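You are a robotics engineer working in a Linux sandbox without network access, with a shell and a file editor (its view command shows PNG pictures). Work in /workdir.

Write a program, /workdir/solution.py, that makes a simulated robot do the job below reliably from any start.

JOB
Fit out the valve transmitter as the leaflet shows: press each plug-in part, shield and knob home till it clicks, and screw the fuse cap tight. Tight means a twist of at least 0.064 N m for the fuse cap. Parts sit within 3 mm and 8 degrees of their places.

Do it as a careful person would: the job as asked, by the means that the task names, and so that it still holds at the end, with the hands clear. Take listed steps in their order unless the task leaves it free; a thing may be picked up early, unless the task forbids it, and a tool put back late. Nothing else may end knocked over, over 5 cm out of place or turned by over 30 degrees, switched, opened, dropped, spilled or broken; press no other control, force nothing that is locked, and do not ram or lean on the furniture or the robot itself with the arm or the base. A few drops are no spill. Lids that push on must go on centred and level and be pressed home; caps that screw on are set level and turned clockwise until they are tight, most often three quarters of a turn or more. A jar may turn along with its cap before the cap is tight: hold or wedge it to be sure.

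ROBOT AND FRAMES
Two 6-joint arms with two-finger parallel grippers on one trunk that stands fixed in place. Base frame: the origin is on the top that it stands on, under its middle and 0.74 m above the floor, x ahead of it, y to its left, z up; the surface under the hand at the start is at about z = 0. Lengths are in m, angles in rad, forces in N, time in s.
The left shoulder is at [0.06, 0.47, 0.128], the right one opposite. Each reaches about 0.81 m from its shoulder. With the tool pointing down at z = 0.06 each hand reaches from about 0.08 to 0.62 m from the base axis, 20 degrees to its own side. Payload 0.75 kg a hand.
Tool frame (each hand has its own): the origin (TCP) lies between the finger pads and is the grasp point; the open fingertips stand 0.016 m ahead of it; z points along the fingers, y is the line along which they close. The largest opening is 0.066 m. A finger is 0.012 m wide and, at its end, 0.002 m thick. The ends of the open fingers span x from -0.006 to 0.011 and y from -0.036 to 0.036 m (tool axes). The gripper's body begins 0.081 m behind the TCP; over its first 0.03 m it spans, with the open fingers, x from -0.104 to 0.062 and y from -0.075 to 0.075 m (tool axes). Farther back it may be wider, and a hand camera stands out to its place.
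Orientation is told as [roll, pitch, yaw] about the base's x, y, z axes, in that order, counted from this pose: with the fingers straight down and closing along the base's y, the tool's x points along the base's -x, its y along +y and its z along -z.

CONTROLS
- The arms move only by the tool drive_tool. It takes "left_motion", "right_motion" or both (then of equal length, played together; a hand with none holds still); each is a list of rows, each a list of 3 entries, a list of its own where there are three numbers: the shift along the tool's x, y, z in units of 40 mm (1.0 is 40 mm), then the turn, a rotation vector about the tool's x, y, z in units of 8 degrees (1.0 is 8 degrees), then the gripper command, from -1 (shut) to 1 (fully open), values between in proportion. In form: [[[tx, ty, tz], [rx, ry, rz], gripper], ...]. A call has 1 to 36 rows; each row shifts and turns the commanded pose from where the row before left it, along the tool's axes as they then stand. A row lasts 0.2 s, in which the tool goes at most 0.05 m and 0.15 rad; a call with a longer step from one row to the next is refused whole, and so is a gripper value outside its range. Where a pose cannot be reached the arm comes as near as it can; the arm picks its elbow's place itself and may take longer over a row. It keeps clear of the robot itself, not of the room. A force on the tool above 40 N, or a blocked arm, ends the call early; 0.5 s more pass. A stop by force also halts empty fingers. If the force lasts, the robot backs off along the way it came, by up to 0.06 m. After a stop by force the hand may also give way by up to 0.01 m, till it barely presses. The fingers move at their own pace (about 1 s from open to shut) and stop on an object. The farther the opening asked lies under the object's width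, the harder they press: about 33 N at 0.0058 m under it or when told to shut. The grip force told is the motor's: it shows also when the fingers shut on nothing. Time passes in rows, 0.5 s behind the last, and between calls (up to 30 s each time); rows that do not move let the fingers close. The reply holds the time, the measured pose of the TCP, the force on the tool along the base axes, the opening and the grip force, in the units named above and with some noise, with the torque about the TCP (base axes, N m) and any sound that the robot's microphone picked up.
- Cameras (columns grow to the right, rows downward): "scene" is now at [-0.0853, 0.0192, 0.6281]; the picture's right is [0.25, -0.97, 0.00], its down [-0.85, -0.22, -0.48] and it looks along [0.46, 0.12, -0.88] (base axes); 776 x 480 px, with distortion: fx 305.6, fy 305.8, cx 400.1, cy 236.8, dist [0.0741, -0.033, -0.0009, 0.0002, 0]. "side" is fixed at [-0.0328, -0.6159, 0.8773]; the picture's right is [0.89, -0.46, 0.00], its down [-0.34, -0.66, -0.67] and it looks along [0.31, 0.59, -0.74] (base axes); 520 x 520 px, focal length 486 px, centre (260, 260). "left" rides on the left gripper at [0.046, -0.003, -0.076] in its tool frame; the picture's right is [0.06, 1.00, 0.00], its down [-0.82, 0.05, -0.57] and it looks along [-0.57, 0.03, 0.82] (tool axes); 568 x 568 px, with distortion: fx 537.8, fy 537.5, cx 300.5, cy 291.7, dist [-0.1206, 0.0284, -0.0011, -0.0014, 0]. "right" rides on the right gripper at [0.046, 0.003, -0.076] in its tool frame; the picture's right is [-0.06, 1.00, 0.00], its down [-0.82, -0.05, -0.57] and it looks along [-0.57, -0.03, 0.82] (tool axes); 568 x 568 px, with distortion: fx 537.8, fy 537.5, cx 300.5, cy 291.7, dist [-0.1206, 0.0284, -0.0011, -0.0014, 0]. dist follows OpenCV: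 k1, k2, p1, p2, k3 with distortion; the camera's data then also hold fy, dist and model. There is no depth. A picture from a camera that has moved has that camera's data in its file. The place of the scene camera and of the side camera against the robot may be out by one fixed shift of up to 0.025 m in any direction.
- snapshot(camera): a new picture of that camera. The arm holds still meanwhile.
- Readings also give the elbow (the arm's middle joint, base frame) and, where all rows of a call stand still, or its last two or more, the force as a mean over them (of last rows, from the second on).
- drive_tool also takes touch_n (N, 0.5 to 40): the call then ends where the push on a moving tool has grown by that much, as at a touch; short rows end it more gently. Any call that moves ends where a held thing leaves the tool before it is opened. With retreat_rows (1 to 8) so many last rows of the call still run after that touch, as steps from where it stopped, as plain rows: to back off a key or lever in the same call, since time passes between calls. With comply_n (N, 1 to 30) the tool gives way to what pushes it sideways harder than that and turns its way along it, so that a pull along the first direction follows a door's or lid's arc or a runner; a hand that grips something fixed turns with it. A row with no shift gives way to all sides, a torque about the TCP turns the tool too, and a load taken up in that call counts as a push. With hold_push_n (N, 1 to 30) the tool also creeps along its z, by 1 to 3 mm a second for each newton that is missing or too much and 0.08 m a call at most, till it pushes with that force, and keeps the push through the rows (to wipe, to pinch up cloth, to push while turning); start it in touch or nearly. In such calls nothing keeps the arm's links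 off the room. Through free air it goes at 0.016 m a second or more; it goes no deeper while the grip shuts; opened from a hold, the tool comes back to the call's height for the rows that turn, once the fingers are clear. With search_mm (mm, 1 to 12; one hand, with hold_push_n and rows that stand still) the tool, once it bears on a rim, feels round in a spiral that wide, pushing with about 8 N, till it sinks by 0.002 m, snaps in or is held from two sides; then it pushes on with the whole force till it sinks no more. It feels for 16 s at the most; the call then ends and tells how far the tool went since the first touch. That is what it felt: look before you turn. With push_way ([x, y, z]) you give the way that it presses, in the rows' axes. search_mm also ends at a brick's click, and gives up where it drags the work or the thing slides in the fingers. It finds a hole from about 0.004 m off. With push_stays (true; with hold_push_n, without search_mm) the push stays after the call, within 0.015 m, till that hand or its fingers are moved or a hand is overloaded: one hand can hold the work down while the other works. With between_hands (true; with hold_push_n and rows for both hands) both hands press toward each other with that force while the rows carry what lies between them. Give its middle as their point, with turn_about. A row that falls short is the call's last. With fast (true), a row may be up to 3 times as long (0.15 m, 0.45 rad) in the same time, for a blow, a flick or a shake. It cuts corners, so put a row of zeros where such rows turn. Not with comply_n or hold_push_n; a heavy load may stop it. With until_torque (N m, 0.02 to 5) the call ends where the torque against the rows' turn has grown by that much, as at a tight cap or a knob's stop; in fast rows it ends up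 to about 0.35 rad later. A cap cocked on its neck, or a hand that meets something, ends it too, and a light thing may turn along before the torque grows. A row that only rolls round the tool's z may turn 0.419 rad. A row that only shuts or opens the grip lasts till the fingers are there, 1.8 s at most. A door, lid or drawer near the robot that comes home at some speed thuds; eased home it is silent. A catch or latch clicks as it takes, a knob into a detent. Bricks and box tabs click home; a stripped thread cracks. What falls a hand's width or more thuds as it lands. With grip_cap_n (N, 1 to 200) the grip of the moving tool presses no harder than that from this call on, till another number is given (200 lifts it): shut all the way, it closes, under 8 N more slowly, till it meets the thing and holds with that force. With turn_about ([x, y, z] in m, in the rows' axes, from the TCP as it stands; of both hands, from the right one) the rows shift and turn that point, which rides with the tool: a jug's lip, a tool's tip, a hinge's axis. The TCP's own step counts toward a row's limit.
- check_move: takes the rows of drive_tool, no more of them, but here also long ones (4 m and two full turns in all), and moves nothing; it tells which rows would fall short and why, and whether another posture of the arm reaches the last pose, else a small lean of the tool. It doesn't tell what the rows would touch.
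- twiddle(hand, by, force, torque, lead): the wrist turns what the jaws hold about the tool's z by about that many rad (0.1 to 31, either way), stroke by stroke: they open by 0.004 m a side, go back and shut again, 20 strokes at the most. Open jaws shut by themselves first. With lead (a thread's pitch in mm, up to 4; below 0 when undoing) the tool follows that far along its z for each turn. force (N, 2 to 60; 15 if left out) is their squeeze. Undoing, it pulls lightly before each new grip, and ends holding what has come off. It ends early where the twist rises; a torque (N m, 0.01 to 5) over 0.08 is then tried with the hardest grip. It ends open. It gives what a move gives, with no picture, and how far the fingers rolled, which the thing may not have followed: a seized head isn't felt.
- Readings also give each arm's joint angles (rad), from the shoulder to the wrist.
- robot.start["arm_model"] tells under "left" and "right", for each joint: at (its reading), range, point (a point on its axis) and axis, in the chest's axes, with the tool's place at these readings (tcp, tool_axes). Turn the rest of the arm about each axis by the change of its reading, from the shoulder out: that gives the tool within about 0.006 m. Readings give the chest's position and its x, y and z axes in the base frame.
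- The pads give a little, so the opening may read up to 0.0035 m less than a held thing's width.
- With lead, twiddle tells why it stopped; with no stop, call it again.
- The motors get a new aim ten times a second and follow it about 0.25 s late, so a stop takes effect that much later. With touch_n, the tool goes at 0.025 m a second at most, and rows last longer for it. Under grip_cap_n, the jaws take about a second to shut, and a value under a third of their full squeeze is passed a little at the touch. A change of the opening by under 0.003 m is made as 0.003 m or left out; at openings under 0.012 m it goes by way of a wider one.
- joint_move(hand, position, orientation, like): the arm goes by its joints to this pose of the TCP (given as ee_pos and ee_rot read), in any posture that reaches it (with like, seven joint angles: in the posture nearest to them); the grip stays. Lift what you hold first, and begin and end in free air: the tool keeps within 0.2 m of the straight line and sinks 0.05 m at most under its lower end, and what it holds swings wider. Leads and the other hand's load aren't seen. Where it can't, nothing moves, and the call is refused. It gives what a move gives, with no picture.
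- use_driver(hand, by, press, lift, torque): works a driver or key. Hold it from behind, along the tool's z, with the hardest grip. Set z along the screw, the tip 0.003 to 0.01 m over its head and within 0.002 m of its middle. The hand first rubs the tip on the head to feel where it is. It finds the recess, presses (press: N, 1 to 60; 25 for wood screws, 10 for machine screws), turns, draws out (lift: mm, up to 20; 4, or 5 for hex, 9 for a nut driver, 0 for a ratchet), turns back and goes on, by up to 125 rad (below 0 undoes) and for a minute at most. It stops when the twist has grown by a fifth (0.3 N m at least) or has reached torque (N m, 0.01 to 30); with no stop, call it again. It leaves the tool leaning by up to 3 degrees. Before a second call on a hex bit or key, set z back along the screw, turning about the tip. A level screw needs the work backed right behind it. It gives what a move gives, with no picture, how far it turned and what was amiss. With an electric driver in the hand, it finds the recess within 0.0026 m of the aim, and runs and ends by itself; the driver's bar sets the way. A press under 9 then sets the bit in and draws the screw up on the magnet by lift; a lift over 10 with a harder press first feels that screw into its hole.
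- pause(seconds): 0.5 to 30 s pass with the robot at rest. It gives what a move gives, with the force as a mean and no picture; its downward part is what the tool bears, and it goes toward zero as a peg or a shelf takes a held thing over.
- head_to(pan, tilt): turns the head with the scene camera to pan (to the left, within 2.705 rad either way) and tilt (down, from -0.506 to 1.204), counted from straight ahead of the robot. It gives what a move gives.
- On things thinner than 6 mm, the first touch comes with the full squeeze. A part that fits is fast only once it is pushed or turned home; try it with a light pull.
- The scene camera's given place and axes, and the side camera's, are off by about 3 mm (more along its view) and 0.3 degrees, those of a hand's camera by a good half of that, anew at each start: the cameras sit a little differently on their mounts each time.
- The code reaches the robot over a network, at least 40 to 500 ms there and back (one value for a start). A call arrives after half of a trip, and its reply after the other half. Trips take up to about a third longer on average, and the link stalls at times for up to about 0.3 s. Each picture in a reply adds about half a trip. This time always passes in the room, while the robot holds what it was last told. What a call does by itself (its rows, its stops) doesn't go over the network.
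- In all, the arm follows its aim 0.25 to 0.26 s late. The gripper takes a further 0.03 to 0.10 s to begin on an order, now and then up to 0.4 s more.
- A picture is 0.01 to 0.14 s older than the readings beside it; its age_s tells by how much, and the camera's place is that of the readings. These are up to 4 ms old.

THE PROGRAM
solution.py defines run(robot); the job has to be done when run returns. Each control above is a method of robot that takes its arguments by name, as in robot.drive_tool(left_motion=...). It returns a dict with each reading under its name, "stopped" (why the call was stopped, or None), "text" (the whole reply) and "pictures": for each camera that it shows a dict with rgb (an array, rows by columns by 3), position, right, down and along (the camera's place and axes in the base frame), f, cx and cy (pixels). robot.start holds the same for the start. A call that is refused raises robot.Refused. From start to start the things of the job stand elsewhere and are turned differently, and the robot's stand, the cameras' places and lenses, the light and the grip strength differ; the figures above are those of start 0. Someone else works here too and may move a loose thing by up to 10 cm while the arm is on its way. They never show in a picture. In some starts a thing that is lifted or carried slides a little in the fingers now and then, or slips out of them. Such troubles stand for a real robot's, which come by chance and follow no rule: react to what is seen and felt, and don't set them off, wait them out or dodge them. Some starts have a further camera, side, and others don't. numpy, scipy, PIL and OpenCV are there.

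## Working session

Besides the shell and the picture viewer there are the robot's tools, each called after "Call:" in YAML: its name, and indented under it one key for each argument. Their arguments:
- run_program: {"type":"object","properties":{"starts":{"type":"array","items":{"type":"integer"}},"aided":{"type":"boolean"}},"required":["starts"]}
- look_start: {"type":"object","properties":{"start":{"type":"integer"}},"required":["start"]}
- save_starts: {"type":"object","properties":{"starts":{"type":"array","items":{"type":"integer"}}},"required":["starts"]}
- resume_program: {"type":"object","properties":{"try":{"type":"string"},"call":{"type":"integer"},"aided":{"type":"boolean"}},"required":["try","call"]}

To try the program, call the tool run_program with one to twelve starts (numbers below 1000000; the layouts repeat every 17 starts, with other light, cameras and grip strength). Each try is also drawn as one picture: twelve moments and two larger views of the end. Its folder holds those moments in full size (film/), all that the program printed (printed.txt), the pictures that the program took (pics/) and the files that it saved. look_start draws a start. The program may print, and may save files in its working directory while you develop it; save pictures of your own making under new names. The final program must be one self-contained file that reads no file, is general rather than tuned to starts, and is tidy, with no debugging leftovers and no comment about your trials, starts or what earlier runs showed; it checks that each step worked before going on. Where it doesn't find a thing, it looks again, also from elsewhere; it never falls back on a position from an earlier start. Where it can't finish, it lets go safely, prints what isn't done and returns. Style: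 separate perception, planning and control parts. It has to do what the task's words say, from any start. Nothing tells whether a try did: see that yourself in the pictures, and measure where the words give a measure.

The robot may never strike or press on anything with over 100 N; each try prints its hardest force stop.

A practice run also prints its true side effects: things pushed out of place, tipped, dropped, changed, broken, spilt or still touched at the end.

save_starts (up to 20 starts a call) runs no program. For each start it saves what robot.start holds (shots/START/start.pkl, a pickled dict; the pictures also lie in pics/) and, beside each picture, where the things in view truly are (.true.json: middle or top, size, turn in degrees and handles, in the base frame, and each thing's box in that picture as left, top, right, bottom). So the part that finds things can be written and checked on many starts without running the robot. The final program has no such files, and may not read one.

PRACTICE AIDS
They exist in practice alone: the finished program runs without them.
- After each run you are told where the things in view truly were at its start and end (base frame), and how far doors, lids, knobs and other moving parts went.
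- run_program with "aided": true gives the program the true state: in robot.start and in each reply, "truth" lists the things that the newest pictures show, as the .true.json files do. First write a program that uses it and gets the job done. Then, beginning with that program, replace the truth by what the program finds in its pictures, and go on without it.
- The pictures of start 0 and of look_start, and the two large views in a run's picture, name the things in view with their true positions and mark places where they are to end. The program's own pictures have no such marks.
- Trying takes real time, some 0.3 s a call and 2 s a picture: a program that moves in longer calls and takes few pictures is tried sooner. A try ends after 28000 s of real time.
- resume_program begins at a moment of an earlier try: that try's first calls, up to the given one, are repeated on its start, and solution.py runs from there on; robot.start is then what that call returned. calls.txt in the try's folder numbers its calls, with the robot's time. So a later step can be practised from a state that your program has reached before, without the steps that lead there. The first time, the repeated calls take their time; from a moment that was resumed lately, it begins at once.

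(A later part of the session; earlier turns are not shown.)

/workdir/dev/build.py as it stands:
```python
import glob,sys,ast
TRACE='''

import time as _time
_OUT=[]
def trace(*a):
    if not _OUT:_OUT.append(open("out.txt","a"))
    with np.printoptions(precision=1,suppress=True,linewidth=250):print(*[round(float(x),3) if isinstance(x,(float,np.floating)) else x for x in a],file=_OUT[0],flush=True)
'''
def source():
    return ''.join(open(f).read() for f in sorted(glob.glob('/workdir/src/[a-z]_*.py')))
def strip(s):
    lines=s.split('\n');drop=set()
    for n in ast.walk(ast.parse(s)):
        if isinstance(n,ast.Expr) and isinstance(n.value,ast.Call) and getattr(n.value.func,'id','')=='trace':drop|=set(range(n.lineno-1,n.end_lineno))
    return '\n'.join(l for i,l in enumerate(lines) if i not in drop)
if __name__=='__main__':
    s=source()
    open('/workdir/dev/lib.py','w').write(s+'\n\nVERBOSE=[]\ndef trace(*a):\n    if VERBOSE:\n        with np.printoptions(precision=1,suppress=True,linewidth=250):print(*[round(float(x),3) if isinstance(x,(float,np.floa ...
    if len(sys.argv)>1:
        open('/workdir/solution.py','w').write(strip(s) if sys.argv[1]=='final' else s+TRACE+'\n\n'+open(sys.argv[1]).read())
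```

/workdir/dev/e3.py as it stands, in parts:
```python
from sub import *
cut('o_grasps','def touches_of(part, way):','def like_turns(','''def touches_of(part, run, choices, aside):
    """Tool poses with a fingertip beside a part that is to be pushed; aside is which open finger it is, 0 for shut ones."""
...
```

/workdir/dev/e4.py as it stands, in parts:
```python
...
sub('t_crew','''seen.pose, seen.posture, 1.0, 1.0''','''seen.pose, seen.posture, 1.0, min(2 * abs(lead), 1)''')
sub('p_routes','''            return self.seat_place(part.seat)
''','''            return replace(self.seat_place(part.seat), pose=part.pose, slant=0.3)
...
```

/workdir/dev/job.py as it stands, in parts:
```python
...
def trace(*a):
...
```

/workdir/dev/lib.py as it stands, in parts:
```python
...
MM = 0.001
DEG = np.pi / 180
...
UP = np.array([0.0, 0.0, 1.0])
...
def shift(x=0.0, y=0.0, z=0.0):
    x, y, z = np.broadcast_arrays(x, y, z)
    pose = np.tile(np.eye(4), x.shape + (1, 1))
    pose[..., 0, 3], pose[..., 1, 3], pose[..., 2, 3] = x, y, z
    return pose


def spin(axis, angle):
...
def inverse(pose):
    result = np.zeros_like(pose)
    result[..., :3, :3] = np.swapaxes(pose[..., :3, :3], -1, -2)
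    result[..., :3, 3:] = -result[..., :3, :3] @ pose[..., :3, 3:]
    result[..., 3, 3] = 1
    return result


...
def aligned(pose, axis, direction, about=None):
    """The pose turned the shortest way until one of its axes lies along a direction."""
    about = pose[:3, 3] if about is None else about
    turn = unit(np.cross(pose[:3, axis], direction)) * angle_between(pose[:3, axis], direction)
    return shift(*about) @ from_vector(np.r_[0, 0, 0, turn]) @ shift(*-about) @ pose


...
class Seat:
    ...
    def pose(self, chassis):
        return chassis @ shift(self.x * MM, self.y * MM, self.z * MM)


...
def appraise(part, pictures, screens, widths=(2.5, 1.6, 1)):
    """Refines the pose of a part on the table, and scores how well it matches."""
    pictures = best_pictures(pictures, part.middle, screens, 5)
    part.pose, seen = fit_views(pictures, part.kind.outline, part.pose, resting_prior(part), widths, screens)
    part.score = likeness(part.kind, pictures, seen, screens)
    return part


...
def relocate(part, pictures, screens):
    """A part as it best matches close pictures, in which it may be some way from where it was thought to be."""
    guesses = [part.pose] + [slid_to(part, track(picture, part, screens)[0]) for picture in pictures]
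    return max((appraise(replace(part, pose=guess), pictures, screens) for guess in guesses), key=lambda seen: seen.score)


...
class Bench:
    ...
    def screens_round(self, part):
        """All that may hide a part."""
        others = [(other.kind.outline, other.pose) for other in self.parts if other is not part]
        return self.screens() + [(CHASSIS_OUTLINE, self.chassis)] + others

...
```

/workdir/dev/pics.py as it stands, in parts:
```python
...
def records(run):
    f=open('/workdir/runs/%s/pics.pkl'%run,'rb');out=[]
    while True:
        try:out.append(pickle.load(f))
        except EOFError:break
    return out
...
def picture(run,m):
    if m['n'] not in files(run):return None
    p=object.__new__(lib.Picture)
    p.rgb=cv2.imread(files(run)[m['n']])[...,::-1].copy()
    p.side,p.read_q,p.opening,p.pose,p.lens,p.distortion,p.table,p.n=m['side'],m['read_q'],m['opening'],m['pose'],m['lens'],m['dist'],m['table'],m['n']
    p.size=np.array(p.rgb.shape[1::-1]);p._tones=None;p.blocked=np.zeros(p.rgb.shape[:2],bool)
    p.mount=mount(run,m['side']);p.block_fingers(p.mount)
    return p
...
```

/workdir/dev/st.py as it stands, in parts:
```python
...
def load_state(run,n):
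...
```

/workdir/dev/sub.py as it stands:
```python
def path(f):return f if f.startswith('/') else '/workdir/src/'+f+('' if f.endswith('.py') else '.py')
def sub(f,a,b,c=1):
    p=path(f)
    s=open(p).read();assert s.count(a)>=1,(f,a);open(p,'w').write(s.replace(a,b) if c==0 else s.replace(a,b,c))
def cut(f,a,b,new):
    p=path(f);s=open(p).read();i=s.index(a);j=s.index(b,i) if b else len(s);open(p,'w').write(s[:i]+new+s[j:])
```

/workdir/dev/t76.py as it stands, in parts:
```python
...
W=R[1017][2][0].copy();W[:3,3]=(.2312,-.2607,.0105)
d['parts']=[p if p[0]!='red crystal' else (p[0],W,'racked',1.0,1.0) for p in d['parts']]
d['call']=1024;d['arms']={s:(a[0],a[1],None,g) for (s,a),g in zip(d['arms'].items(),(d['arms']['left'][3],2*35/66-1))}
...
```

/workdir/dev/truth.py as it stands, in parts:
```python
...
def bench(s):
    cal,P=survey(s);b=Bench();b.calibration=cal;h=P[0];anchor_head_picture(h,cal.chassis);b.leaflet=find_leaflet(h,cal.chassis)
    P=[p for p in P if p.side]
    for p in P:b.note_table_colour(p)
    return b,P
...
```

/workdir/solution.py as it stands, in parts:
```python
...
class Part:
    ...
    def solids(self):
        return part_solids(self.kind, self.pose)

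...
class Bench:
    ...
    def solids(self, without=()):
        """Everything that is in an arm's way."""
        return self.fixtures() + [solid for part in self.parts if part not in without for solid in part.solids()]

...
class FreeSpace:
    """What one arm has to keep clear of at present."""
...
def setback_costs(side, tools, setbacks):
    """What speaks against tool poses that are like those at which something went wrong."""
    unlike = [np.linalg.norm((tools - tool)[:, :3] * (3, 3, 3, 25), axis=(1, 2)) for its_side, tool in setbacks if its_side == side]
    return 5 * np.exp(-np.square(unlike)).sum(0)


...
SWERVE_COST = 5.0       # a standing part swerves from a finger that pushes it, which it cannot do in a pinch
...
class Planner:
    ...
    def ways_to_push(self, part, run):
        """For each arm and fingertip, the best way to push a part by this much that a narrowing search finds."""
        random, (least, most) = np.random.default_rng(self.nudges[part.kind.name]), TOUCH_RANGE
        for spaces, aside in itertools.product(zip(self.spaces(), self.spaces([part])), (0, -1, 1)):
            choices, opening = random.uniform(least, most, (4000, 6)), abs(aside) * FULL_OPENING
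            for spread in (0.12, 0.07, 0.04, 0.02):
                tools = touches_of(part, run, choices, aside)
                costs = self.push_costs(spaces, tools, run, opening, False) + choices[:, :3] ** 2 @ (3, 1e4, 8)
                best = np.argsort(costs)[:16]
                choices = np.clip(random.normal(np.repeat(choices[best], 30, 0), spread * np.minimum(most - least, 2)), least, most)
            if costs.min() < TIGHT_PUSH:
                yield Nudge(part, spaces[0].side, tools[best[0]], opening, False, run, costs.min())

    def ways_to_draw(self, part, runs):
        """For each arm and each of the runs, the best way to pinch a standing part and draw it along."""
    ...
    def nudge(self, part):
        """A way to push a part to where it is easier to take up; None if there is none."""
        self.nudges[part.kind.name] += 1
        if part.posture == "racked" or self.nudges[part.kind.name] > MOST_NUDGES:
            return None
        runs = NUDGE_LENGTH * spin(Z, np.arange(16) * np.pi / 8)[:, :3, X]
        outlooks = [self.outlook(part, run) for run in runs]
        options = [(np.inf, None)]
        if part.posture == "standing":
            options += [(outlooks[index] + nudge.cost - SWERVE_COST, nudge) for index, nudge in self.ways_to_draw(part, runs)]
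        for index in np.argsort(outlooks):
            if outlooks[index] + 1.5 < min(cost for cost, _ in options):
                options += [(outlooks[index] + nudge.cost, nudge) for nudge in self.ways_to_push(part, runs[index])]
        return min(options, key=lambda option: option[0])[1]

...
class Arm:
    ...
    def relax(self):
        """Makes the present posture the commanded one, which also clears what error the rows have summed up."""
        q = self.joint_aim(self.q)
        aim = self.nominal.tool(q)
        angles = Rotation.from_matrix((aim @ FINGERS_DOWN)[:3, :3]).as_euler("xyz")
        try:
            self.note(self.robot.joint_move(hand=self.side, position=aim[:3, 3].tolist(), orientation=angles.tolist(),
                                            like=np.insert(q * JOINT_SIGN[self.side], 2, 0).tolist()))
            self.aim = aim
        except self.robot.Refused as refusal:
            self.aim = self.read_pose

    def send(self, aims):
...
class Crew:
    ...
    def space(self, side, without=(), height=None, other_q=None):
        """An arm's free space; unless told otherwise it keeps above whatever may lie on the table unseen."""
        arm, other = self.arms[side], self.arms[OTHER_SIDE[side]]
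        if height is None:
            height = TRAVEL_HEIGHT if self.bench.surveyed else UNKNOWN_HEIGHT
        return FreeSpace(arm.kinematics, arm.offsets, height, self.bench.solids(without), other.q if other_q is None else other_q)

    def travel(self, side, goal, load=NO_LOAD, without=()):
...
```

```bash
cd /workdir && cat dev/job.py; ls runs/047_start135 | head -20; ls runs/047_start135 | grep -e 917 -e 1151 -e 892 -e 972; cat dev/m.py; awk '/^def appraise/,/^def relocate/' src/i_detect.py; awk '/^def track/,/^def likeness/' src/i_detect.py | head -60
```

```text
import sys,pickle,os,traceback;sys.path.insert(0,'/workdir/dev')
_N=[0,0,None];_T=[None];_run=run;_t0=_time.process_time()
class _Rec:
    def __init__(s,robot):s.r=robot;s.Refused=robot.Refused;s.start=robot.start
    def __getattr__(s,n):
        f=getattr(s.r,n)
        def g(**kw):
            _N[0]+=1;r=f(**kw);_N[2]=r.get('time',_N[2]);_T[0]=r.get('truth',_T[0]);return r
        return g
_trace=trace
def _pack(p):return dict(jpg=cv2.imencode('.png',p.rgb)[1] if False else None,n=p.n,pose=p.pose,side=p.side,read_q=p.read_q,opening=p.opening,table=p.table,lens=p.lens,dist=p.distortion)
_init=Picture.__init__
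def _pinit(s,*a,**k):_init(s,*a,**k);s.n=_N[0]
Picture.__init__=_pinit
def trace(*a):
    if a[0]=='PIC':
        for p in a[2]:
            im=(255*(p.rgb/255)**0.7).astype('u1');im[p.blocked]=im[p.blocked]//2+np.array([0,0,60],'u1')
            for (o,W),col in zip(a[3],((0,255,0),(255,0,255),(255,255,0))):
                if o is not None:
                    for u in edge_samples(p,o,W)[1]:cv2.circle(im,tuple(np.round(u*16).astype(int)),14,col,-1,cv2.LINE_AA,4)
            cv2.imwrite('o%04d_%s.jpg'%(p.n,a[1]),im[...,::-1])
            if a[1] in('ref','held','pre') and _T[0]:
                t=_truth(KINDS[_N[1]],a[3][0][1])
                if t:_trace('   TRUE',a[1],'#%d'%p.n,t[0]*1e3,t[1:],np.degrees(np.arccos(a[3][0][1][2,2])))
            pickle.dump((_pack(p),a[1],[W for _,W in a[3]],_N[1],_T[0]),open('pics.pkl','ab'))
    elif a[0]=='NO MOVE':
        _trace(*a);_N.append(0)
        if len(_N)>4 and _J:raise Trouble('dev abort')
    elif a[0]=='HEARD':
        if a[1]:_trace('   HEARD',*a[1])
    elif a[0]=='MOVE':
        m=a[1];g=m.grasp;_N[1]=m.part.kind.name
        _trace('MOVE #%d t=%s'%(_N[0],_N[2]),m.part.kind.name,m.part.posture,m.part.middle*1e3,m.side,'tau',int(round(np.degrees(np.arctan2(g[2,0],-g[2,2])))),g[:3,3]*1e3,'->',m.place.posture,m.end.pose[:3,3]*1e3,'cost',m.cost,m.start.opening*1e3,m.end.opening*1e3,'cpu %.0f'%(_time.process_time()-_t0))
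    elif a[0]=='STEP':
        j=a[1];b=j.bench;c=b.calibration;O=j.planner.open_seats;n=19-len(O);_N[1]=O[0].kind;_trace('STEP',n,O[0].kind,'#%d'%_N[0],'clicks',j.crew.unexplained_clicks())
        pickle.dump(dict(call=_N[0],n=n,mounts=c.given_mounts,first=c.first_chassis,numbers=c.numbers,leaflet=b.leaflet,table=b.table_colours,parts=[(p.kind.name,p.pose,p.posture,p.score,p.certainty) for p in b.parts],arms={s:(r.lags,r.lag_doubt,r.aim,r.grip) for s,r in j.crew.arms.items()}),open('state%d.pkl'%n,'wb'))
    else:
        _trace(*a)
        if 0 and _J and _T[0] and a[0].strip() in('sink','press','hover','OUTCOME','let go') and 'crystal' in _N[1]:
            _J[0].crew.robot.snapshot(camera='scene');T=_T[0];T=T['things'] if isinstance(T,dict) else T
            _trace('      truth',[(t['centre'],t.get('tilt'),t['yaw']) for t in T if t['name']==_N[1]])
_J=[]
def restore(j,robot,path):
    d=pickle.load(open('/workdir/runs/'+path,'rb'));b=j.bench;_N[0]=d['call'];_J.append(j)
    b.calibration=Calibration(d['mounts'],d['first']);b.calibration.adopt(d['numbers']);b.leaflet=d['leaflet'];b.table_colours=d['table'];b.surveyed=True
    b.parts=[Part(KINDS[p[0]],*p[1:]) for p in d['parts']]
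    for p in b.parts:
        p.score=1
        if p.kind.name=='fuse' and p.posture!='fitted':p.certainty=0
    O=j.planner.open_seats;j.all=list(O)
    for p in b.parts:
        if p.posture=='fitted':
            p.seat=min((s for s in O if s.kind==p.kind.name),key=lambda s:np.linalg.norm((s.pose(b.chassis)-p.pose)[:3,3]));O.remove(p.seat);j.crew.arms['left'].clicks+=p.seat.clicks
    for s,r in j.crew.arms.items():
        r.lags,r.lag_doubt,r.aim,r.grip=d['arms'][s];r.offsets=b.calibration.offsets[s];r.kinematics=b.calibration.kinematics[s]
        if r.aim is None:r.relax()
        j.crew.snap(s)
def run(robot):
    robot=_Rec(robot);R=open('/workdir/dev/resume.txt').read().split() if os.path.exists('/workdir/dev/resume.txt') else []
    if R:
        Job.survey=lambda j:restore(j,robot,R[0])
        if len(R)>1:
            global MOST_MOVES;MOST_MOVES=4;fo=Job.fit_one
            def fit_one(j,name):
                try:return fo(j,name)
                except Trouble as t:
                    _trace('GIVE UP',t);p=Part(KINDS[name],np.eye(4),'fitted',seat=j.planner.open_seats[0]);j.bench.parts=[q for q in j.bench.parts if not(q.seat and q.posture!='fitted')];j.bench.last_seen.clear();return p
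            Job.fit_one=fit_one;Crew.search=lambda *a,**k:None
            sv=Job.survey
            def survey(j):sv(j);j.planner.open_seats[:]=[j.all[int(i)] for i in R[1:]]
            Job.survey=survey
    try:_run(robot)
    except Exception:_trace(traceback.format_exc());print('CRASH',traceback.format_exc()[-300:])
    _trace('END #%d'%_N[0],_N[2],'rss',__import__('resource').getrusage(0).ru_maxrss//1024,'cpu %.0f'%(_time.process_time()-_t0))

_NAMES={'coil':'tank coil','cooler':'anode cooler','fuse':'cartridge fuse','relay':'antenna relay','shield':'valve shield'}
def _truth(kind,pose):
    T=_T[0]
    if not T:return None
    T=T['things'] if isinstance(T,dict) else T
    c=(pose@(0,0,(kind.height-kind.pins)/2*MM,1))[:3];n=_NAMES.get(kind.name,kind.name)
    L=[t for t in T if n in t['name'] and np.linalg.norm(t['centre']-c)<0.04]
    if not L:return None
    t=min(L,key=lambda t:np.linalg.norm(t['centre']-c));return np.array(t['centre'])-c,t.get('tilt'),t['yaw']
calls.txt
film
film.png
o0126_pre.jpg
o0135_ref.jpg
o0137_held.jpg
o0139_held.jpg
o0148_held.jpg
o0150_held.jpg
o0161_held.jpg
o0178_pre.jpg
o0190_ref.jpg
o0192_held.jpg
o0195_held.jpg
o0205_pre.jpg
o0214_ref.jpg
o0216_held.jpg
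o0218_held.jpg
o0236_pre.jpg
o0245_ref.jpg
o0892_pre.jpg
o0917_pre.jpg
o0972_pre.jpg
o1151_pre.jpg
import sys,cv2,numpy as np
cols,sc=int(sys.argv[1]),float(sys.argv[2]);ims=[]
for f in sys.argv[3:]:
    im=cv2.resize(cv2.imread(f),None,fx=sc,fy=sc,interpolation=cv2.INTER_AREA);cv2.putText(im,f.split('start')[-1],(4,14),0,.45,(0,255,255),1);ims.append(im)
h=max(i.shape[0] for i in ims);w=max(i.shape[1] for i in ims);ims=[np.pad(i,((0,h-i.shape[0]),(0,w-i.shape[1]),(0,0))) for i in ims]
ims+=[np.zeros_like(ims[0])]*(-len(ims)%cols);cv2.imwrite('/workdir/tmp/a.png',np.vstack([np.hstack(ims[i:i+cols]) for i in range(0,len(ims),cols)]))
def appraise(part, pictures, screens, widths=(2.5, 1.6, 1)):
    """Refines the pose of a part on the table, and scores how well it matches."""
    pictures = best_pictures(pictures, part.middle, screens, 5)
    part.pose, seen = fit_views(pictures, part.kind.outline, part.pose, resting_prior(part), widths, screens)
    part.score = likeness(part.kind, pictures, seen, screens)
    return part


def slid_to(part, pose):
    """Where a part comes by sliding and turning on the table, as near to a pose as that goes."""
    middle = shift(*part.middle)
    change = to_vector(inverse(middle) @ pose @ inverse(part.pose) @ middle)
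    return middle @ shift(*change[:2]) @ spin(Z, change[5]) @ inverse(middle) @ part.pose


def slid_guesses(picture, part, screens, reach=0.012, count=3):
    """The likeliest poses of a part that may have slid and turned on the table."""
    maps, middle = edge_maps(picture, 3), shift(*part.middle)
    steps = np.arange(-reach, reach + 1e-6, 0.001)
    slides = np.stack(np.meshgrid(steps, steps, 0), -1).reshape(-1, 3)
    guesses = []
    for turn in [0] if part.kind.is_round and part.is_upright else np.arange(-32, 33, 4) * DEG:
        guess = middle @ spin(Z, turn) @ inverse(middle) @ part.pose
        points, _, tangents = edge_samples(picture, part.kind.outline, guess, screens)
        pixels = picture.project(move_points(guess, points) + slides[:, None])
        cells = (np.clip(pixels, 0, picture.size - 3) / 3).astype(int)
        found = np.where(picture.shows(pixels), maps[direction_bins(tangents), cells[..., 1], cells[..., 0]], 0.15)
        scores = found.sum(1) / (len(points) + 20)
        guesses.append((scores.max(), shift(*slides[scores.argmax()]) @ guess))
    return [guess for _, guess in sorted(guesses, key=lambda pair: -pair[0])[:count]]


def track(picture, part, screens):
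    """Measures a part near where it is expected, unless it has clearly slid; gives its pose and edge evidence."""
    kind, middle, results = part.kind, shift(*part.middle), []
    for index, guess in enumerate([part.pose] + slid_guesses(picture, part, screens)):
        prior = pose_prior(kind, guess, middle, IN_RACK if part.posture == "racked" else ON_TABLE)
        widths = (2, 1.4, 1) if index else (4, 3, 2, 1.4, 1)
        seen = fit_views([picture], kind.outline, guess, prior, widths, screens)[1][0]
        evidence = mean_evidence(picture, kind.outline, seen, screens)
        results.append((evidence - 0.06 * bool(index), seen, evidence))
    trace("   track", np.array([r[2] for r in results]) * 100, [to_vector(inverse(middle) @ r[1] @ inverse(part.pose) @ middle)[[0, 1, 5]] * (1e3, 1e3, 57) for r in results])
    return max(results, key=lambda result: result[0])[1:]


def relocate(part, pictures, screens):
def track(picture, part, screens):
    """Measures a part near where it is expected, unless it has clearly slid; gives its pose and edge evidence."""
    kind, middle, results = part.kind, shift(*part.middle), []
    for index, guess in enumerate([part.pose] + slid_guesses(picture, part, screens)):
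        prior = pose_prior(kind, guess, middle, IN_RACK if part.posture == "racked" else ON_TABLE)
        widths = (2, 1.4, 1) if index else (4, 3, 2, 1.4, 1)
        seen = fit_views([picture], kind.outline, guess, prior, widths, screens)[1][0]
        evidence = mean_evidence(picture, kind.outline, seen, screens)
        results.append((evidence - 0.06 * bool(index), seen, evidence))
    trace("   track", np.array([r[2] for r in results]) * 100, [to_vector(inverse(middle) @ r[1] @ inverse(part.pose) @ middle)[[0, 1, 5]] * (1e3, 1e3, 57) for r in results])
    return max(results, key=lambda result: result[0])[1:]


def relocate(part, pictures, screens):
    """A part as it best matches close pictures, in which it may be some way from where it was thought to be."""
    guesses = [part.pose] + [slid_to(part, track(picture, part, screens)[0]) for picture in pictures]
    return max((appraise(replace(part, pose=guess), pictures, screens) for guess in guesses), key=lambda seen: seen.score)


# ======================================================================
# Perception: finding parts on the table
# ======================================================================

CELL = 0.0015
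LEAST_SCORE, SURE_SCORE = 0.45, 0.72
LEVELS = np.array([0, 5, 10, 15, 20, 30, 38]) * MM
TOPPLED = shift(-4.8 * MM, 0, 4 * MM) @ spin(Y, 43 * DEG)      # a crystal that leans on the rim of a rack's hole


class TopView:
    """Edges and colours of many pictures, laid together on level planes over a patch of the table or of a fixture."""

    def __init__(self, pictures, low, high, screens, floor=0.0):
        self.x, self.y = np.meshgrid(*[np.arange(a, b, CELL) for a, b in zip(low[:2], high[:2])])
        self.floor, self.edges, self.colours = floor, [], []
        for height in floor + LEVELS:
            edges, colours = np.zeros((8,) + self.x.shape, np.float32), np.zeros(self.x.shape + (3,), np.float32)
            weights = np.full(self.x.shape, 1e-3, np.float32)
            for picture in pictures:
                window, pixels, weight = self.coverage(picture, height, screens)
                if window is not None:
                    edges[(slice(None),) + window] += weight * oriented_edges(sample_image(picture.tones, pixels))
                    features = colour_features(sample_image(picture.rgb, pixels)) - picture.table
                    colours[window] += weight[..., None] * features
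                    weights[window] += weight
            self.edges.append((255 * edges / (weights + 0.25)).round().astype(np.uint8))
            self.colours.append(colours / weights[..., None])

    def points(self, height):
        return np.stack(np.broadcast_arrays(self.x, self.y, height), -1)

    def coverage(self, picture, height, screens):
        """The cells that a picture shows at a height: their window, their pixels and how well they are seen."""
        coarse, eye = np.stack(np.broadcast_arrays(self.x[::4, ::4], self.y[::4, ::4], height), -1), picture.pose[:3, 3]
        steep = unit(eye - coarse)[..., Z]
        shows = picture.shows(picture.project(coarse)) & (steep > 0.6) & ((coarse - eye) @ picture.pose[:3, Z] > 0.03)
        shows[shows] = ~screened(coarse[shows], eye, screens)
        if not shows.any():
            return None, None, None
        rows, columns = np.nonzero(shows)
```

```bash
cd /workdir && python dev/m.py 3 0.75 runs/047_start135/o0816_pre.jpg runs/047_start135/o0829_held.jpg runs/047_start135/o0892_pre.jpg runs/047_start135/o0917_pre.jpg runs/047_start135/o0930_held.jpg runs/047_start135/o1151_pre.jpg
```

```text
(no output)
```

View /workdir/tmp/a.png

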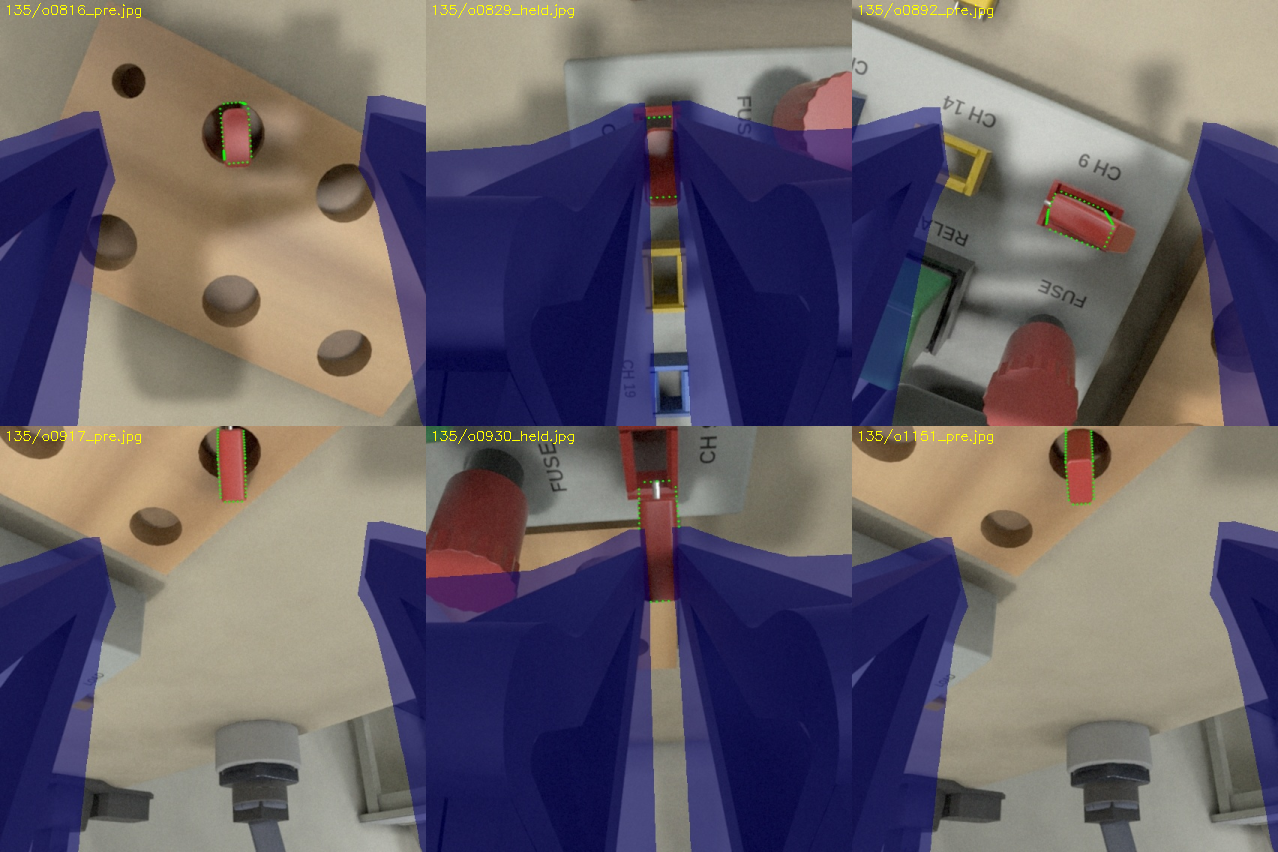

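```bash
cd /workdir && sed -n 345,379p src/i_detect.py; grep -n "IN_RACK\|ON_TABLE" src/i_detect.py | head -4; awk '/^def resting_prior/,/^def best_p/' src/i_detect.py | head -14; sed -n 25,93p src/k_bench.py; cat dev/pics.py dev/st.py
```

```text
    return max((appraise(candidate, pictures, bench.screens_round(part)) for posture in postures_of(kind)
                for candidate in view.candidates(kind, posture, resting_pose(kind, posture), is_open, 2)), key=plausibility)


def toppled_guesses(kind, chassis):
    """A part as it may have fallen over in its rack; the crystals are thin enough for that."""
    holes = RACK_HOLES[kind.name] if kind.name.endswith("crystal") else ()
    return [Part(kind, chassis @ shift(x * MM, y * MM, RACK_FLOOR * MM) @ spin(Z, turn) @ TOPPLED, "racked")
            for x, y, _ in holes for turn in np.arange(0, 360, 20) * DEG]


def find_toppled(part, pictures, bench):
    """The best match in close pictures for a part that stood in a rack and may have fallen over there."""
    near = [guess for guess in toppled_guesses(part.kind, bench.chassis) if guess.overlaps(part)]
    return max((appraise(guess, pictures, bench.screens_round(part)) for guess in near + [replace(part)]),
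               key=lambda seen: seen.score)


def find_askew(kind, view, pictures, bench):
    """The best match for a part that has come to lie on a fixture, where it may lean any way; None if there is none."""
    screens, solids, candidates = bench.screens_round(None), bench.solids(), []
    rolls = [0] if kind.half[X] == kind.half[Y] else [0, np.pi / 2]
    for height in np.arange(4, 30, 5) * MM:
        points = view.points(view.floor + height)
        is_open = np.all([solid.distance(points) > 0.6 * min(kind.half) * MM for solid in solids], axis=0)
        for tilt, roll in itertools.product(np.arange(0, 181, 15) * DEG, rolls):
            rest = shift(z=height) @ spin(Y, tilt) @ spin(Z, roll) @ shift(z=-kind.height / 2 * MM)
            candidates += view.candidates(kind, "racked", rest, is_open, 2) if is_open.any() else []
    candidates = sorted(candidates, key=lambda candidate: -candidate.score)[:60]
    candidates += toppled_guesses(kind, bench.chassis)
    seen = [appraise(candidate, pictures, screens, (3.5, 2.5, 1.6, 1)) for candidate in candidates]
    seen = [part for part in seen if not bench.is_phantom(part) and not any(part.overlaps(other) for other in bench.parts)]
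    best = max(seen, key=lambda part: part.score, default=None)
    trace("   askew", kind.name, sorted(round(part.score, 2) for part in seen)[-5:])
    return right_way_round(best, pictures, screens)[0] if best and best.score > LEAST_SCORE else None
10:ON_TABLE = (0.003, 0.003, 0.0008, 0.008, 0.008, 0.04)
11:IN_RACK = (0.002, 0.002, 0.0008, 0.1, 0.1, 0.06)
169:        prior = pose_prior(kind, guess, middle, IN_RACK if part.posture == "racked" else ON_TABLE)
def resting_prior(part):
    spread = ASKEW if part.posture == "racked" else (0.004, 0.004, 0.0008, 0.008, 0.008, 0.1)
    return pose_prior(part.kind, part.pose, shift(*part.middle), spread)


def fit_views(pictures, outline, guess, prior, widths, screens=(), slack=VIEW_SLACK):
    """Fits one pose to several pictures, each of which may be a little off; gives it and how each picture sees it."""
    own_prior = np.diag(slack ** -2)
    pose, errors = guess, np.zeros((len(pictures), 6))

    def as_seen():
        return [p.pose @ from_vector(error) @ inverse(p.pose) @ pose for p, error in zip(pictures, errors)]

    for width in widths:
    @property
    def chassis(self):
        return self.calibration.chassis

    def fixtures(self):
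        if self.leaflet is None:
            return list(UNKNOWN_SOLIDS)
        return chassis_solids(self.chassis) + [leaflet_solid(self.leaflet)]

    def loose_parts(self):
        return [part for part in self.parts if part.posture != "fitted"]

    def solids(self, without=()):
        """Everything that is in an arm's way."""
        return self.fixtures() + [solid for part in self.parts if part not in without for solid in part.solids()]

    def screens(self):
        return [(BULK_OUTLINE, self.chassis), (LEAFLET_OUTLINE, self.leaflet)]

    def screens_round(self, part):
        """All that may hide a part."""
        others = [(other.kind.outline, other.pose) for other in self.parts if other is not part]
        return self.screens() + [(CHASSIS_OUTLINE, self.chassis)] + others

    def lose(self, part, near):
        self.parts.remove(part)
        self.last_seen.append((part.kind, near))

    def write_off(self, part):
        """Gives up a part that has turned out not to be where it seemed to be."""
        self.lose(part, part.middle)
        self.phantoms.append(part)

    def is_phantom(self, part):
        return any(other.kind is part.kind and np.linalg.norm(part.middle - other.middle) < 0.005 for other in self.phantoms)

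    def is_on_deck(self, part):
        return box_solid(self.chassis, FOOTPRINT).distance(part.middle * (1, 1, 0) + DECK_HEIGHT / 2 * UP) <= 0

    def lacking(self):
        """How many parts of each kind have yet to be found."""
        return Counter(PART_COUNTS) - Counter(part.kind.name for part in self.parts)

    def is_open(self, points, margin=0.0):
        """Which points, just over the table, are clear of its fixtures."""
        on_table = (points - self.chassis[:3, 3]) @ self.chassis[:3, :2] / MM
        free = ((on_table > TABLE[0]) & (on_table < TABLE[1])).all(-1)
        in_leaflet = (points - self.leaflet[:3, 3]) @ self.leaflet[:3, :2] / MM
        free &= (in_leaflet[..., X] < -5) | (np.abs(in_leaflet[..., Y]) > LEAFLET_SIZE[1] / 2 + 10)
        bulk = [box_solid(self.chassis, corners) for corners in [FOOTPRINT] + RACKS]
        for solid in bulk + STAND_SOLIDS:
            free &= solid.distance(points) > margin
        return free

    def open_table(self, spacing, margin=0.0):
        """A grid of points just over the table, where there are no fixtures."""
        x, y = np.meshgrid(*[np.arange(low * MM, high * MM, spacing) for low, high in zip(*TABLE)])
        points = move_points(self.chassis, np.c_[x.ravel(), y.ravel(), np.full(x.size, 0.01 - DECK_HEIGHT)])
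        return points[self.is_open(points, margin) & (points[:, X] > -0.02)]

    def note_table_colour(self, picture):
        points = self.open_table(0.012, 0.004) * (1, 1, 0)
        pixels = picture.project(points)
        shows = picture.shows(pixels) & ((points - picture.pose[:3, 3]) @ picture.pose[:3, Z] > 0.03)
        shows[shows] = ~screened(points[shows], picture.pose[:3, 3], self.screens(), 0.003)
        if shows.sum() > 25:
            colours = colour_features(sample_image(picture.rgb, pixels[None, shows])[0])
            self.table_colours[picture.side] = np.median(colours, 0)
        picture.table = self.table_colours[picture.side]
import pickle,glob,sys,json,numpy as np,cv2
sys.path.insert(0,'/workdir/dev')
import lib
def records(run):
    f=open('/workdir/runs/%s/pics.pkl'%run,'rb');out=[]
    while True:
        try:out.append(pickle.load(f))
        except EOFError:break
    return out
_F={}
def files(run):
    if run not in _F:
        d='/workdir/runs/%s/'%run
        calls=[int(l.split()[0]) for l in open(d+'calls.txt') if 'snapshot' in l]
        F=sorted((f for f in glob.glob(d+'pics/*.png') if '/000_' not in f),key=lambda f:int(f.split('/')[-1].split('_')[0]))
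        _F[run]=dict(zip(calls,F))
    return _F[run]
def picture(run,m):
    if m['n'] not in files(run):return None
    p=object.__new__(lib.Picture)
    p.rgb=cv2.imread(files(run)[m['n']])[...,::-1].copy()
    p.side,p.read_q,p.opening,p.pose,p.lens,p.distortion,p.table,p.n=m['side'],m['read_q'],m['opening'],m['pose'],m['lens'],m['dist'],m['table'],m['n']
    p.size=np.array(p.rgb.shape[1::-1]);p._tones=None;p.blocked=np.zeros(p.rgb.shape[:2],bool)
    p.mount=mount(run,m['side']);p.block_fingers(p.mount)
    return p
_M={}
def state(run):
    if run not in _M:
        d=pickle.load(open(sorted(glob.glob('/workdir/runs/%s/state*.pkl'%run))[0],'rb'))
        c=lib.Calibration(d['mounts'],d['first']);c.adopt(d['numbers']);_M[run]=(c,d)
    return _M[run]
def mount(run,side):return state(run)[0].mounts[side]
def sheet(ims,cols,path='/workdir/tmp/a.png'):
    h=max(i.shape[0] for i in ims);w=max(i.shape[1] for i in ims);rows=-(-len(ims)//cols)
    S=np.zeros((rows*h,cols*w,3),'u1')
    for k,i in enumerate(ims):S[k//cols*h:k//cols*h+i.shape[0],k%cols*w:k%cols*w+i.shape[1]]=i
    cv2.imwrite(path,S[...,::-1])
def bright(p):return (255*(p.rgb/255)**0.7).astype('u1')
from lib import *
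import lib,pickle,sys,time
import pics
np.set_printoptions(precision=3,suppress=True,linewidth=200)
def load_state(run,n):
    d=pickle.load(open(f'/workdir/runs/{run}/state{n}.pkl','rb'))
    b=Bench();b.calibration=Calibration(d['mounts'],d['first']);b.calibration.adopt(d['numbers']);b.leaflet=d['leaflet'];b.surveyed=True;b.table_colours=d['table']
    b.parts=[Part(KINDS[p[0]],*p[1:]) for p in d['parts']]
    pl=Planner(b);O=pl.open_seats
    for p in b.parts:
        if p.posture=='fitted':
            p.seat=min((s for s in O if s.kind==p.kind.name),key=lambda s:np.linalg.norm((s.pose(b.chassis)-p.pose)[:3,3]));O.remove(p.seat)
    return b,pl,d
def tau(g):return int(round(np.degrees(np.arctan2(g[2,0],-g[2,2]))))
```

```bash
cd /workdir && export OMP_NUM_THREADS=1 OPENBLAS_NUM_THREADS=1 && cat > tmp/t90.py <<'E'
import sys;sys.path.insert(0,'dev')
from st import *
run='047_start135'
b,pl,d=load_state(run,14)
part=[p for p in b.parts if p.kind.name=='red crystal'][0]
seat=pl.open_seats[0]
R=pics.records(run)
def leaning(part):
    m=shift(z=part.kind.height/2*MM)
    return [replace(part,pose=part.pose@m@spin(X,a)@inverse(m)) for a in np.array([-60,-45,-30,-15,15,30,45,60])*DEG]
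for m,tag,W,name,T in R:
    if m['n'] in (816,892,917,972,995,1051,1075,1127,1151):
        p=pics.picture(run,m)
        part.posture='racked'
        part.pose=seat.pose(b.chassis) if m['n'] in (892,972,1051,1127) else aligned(W[0],Z,UP)
        sc=b.screens_round(part);t=time.time()
        r=[relocate(g,[p],sc) for g in [part]+leaning(part)]
        a=[appraise(g,[p],sc) for g in [replace(part)]+leaning(part)]
        print(m['n'],[ '%.2f/%d'%(x.score,np.degrees(np.arccos(x.pose[2,2]))) for x in r],'%.1f'%(time.time()-t))
        print('   ',[ '%.2f/%d'%(x.score,np.degrees(np.arccos(x.pose[2,2]))) for x in a])
E
python tmp/t90.py; grep -n "^ASKEW" src/*.py
```

```text
816 ['0.61/4', '0.49/62', '0.43/45', '0.56/29', '0.58/12', '0.70/13', '0.54/29', '0.57/43', '0.47/59'] 3.4
    ['0.47/2', '0.46/62', '0.35/44', '0.56/29', '0.47/15', '0.70/13', '0.54/29', '0.57/43', '0.27/60']
892 ['0.53/4', '0.64/57', '0.56/45', '0.55/33', '0.52/15', '0.39/12', '0.55/24', '0.54/47', '0.55/59'] 3.7
    ['0.53/4', '0.43/63', '0.44/43', '0.50/27', '0.48/14', '0.39/12', '0.55/24', '0.48/43', '0.39/60']
917 ['0.82/0', '0.79/60', '0.81/41', '0.81/29', '0.82/14', '0.81/14', '0.79/26', '0.81/51', '0.81/61'] 3.4
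    ['0.82/0', '0.79/60', '0.78/41', '0.65/29', '0.82/14', '0.81/14', '0.79/26', '0.78/51', '0.68/61']
972 ['0.37/1', '0.62/55', '0.61/44', '0.32/29', '0.47/17', '0.32/14', '0.49/28', '0.45/48', '0.55/59'] 3.5
    ['0.36/3', '0.39/62', '0.44/42', '0.22/30', '0.22/12', '0.25/17', '0.44/29', '0.45/43', '0.42/61']
995 ['0.72/0', '0.70/60', '0.83/41', '0.81/29', '0.69/15', '0.79/14', '0.80/25', '0.85/51', '0.84/61'] 3.1
    ['0.72/0', '0.70/60', '0.83/40', '0.80/28', '0.69/15', '0.79/14', '0.80/25', '0.41/46', '0.84/61']
1051 ['0.33/2', '0.60/54', '0.58/45', '0.47/29', '0.35/12', '0.56/9', '0.49/29', '0.46/49', '0.49/58'] 3.3
    ['0.30/2', '0.52/58', '0.45/43', '0.47/29', '0.21/12', '0.56/9', '0.40/27', '0.45/48', '0.43/62']
1075 ['0.76/0', '0.74/60', '0.77/42', '0.76/28', '0.77/14', '0.72/14', '0.70/26', '0.72/51', '0.76/61'] 2.8
    ['0.76/0', '0.66/60', '0.75/42', '0.75/28', '0.77/14', '0.72/14', '0.70/26', '0.72/51', '0.75/61']
1127 ['0.40/3', '0.32/59', '0.30/46', '0.30/31', '0.31/13', '0.26/16', '0.36/23', '0.36/45', '0.36/60'] 2.9
    ['0.33/1', '0.18/59', '0.25/44', '0.30/28', '0.27/13', '0.23/14', '0.25/23', '0.16/44', '0.26/60']
1151 ['0.68/0', '0.45/60', '0.77/42', '0.74/29', '0.73/14', '0.59/14', '0.66/27', '0.81/55', '0.75/60'] 2.7
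    ['0.68/0', '0.45/60', '0.77/42', '0.74/29', '0.73/14', '0.57/14', '0.66/27', '0.81/55', '0.70/61']
src/i_detect.py:12:ASKEW = (0.003, 0.003, 0.003, 0.12, 0.12, 0.12)
```

```bash
cd /workdir && export OMP_NUM_THREADS=1 OPENBLAS_NUM_THREADS=1 && cat > tmp/e.py <<'E'
import sys;sys.path.insert(0,'dev')
from sub import *
sub('o_grasps','''    unlike = [np.linalg.norm((tools - tool)[:, :3] * (3, 3, 3, 25), axis=(1, 2)) for its_side, tool in setbacks if its_side == side]
''','''    unlike = [np.linalg.norm((tools - tool)[:, :3] * (3, 3, 3, 25), axis=(1, 2))
              for its_side, tool in setbacks if its_side == side]
''')
sub('p_routes','''                choices = np.clip(random.normal(np.repeat(choices[best], 30, 0), spread * np.minimum(most - least, 2)), least, most)
''','''                choices = random.normal(np.repeat(choices[best], 30, 0), spread * np.minimum(most - least, 2))
                choices = np.clip(choices, least, most)
''')
sub('p_routes','''            options += [(outlooks[index] + nudge.cost - SWERVE_COST, nudge) for index, nudge in self.ways_to_draw(part, runs)]
''','''            options += [(outlooks[index] + nudge.cost - SWERVE_COST, nudge)
                        for index, nudge in self.ways_to_draw(part, runs)]
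''')
sub('t_crew','''        return FreeSpace(arm.kinematics, arm.offsets, height, self.bench.solids(without), other.q if other_q is None else other_q)
''','''        other_q = other.q if other_q is None else other_q
        return FreeSpace(arm.kinematics, arm.offsets, height, self.bench.solids(without), other_q)
''')
sub('r_arm','''        except self.robot.Refused as refusal:
            trace("   relax refused", refusal)
''','''        except self.robot.Refused:
            trace("   relax refused")
''')
E
python tmp/e.py && python dev/build.py final && python tmp/lint.py && cp solution.py tmp/final_a.py && python dev/build.py dev/job.py && python -m py_compile solution.py; free -m
```

```text
attrs never read set()
3341 lines
               total        used        free      shared  buff/cache   available
Mem:            3984         434        3332          13         485        3550
Swap:              0           0           0
```

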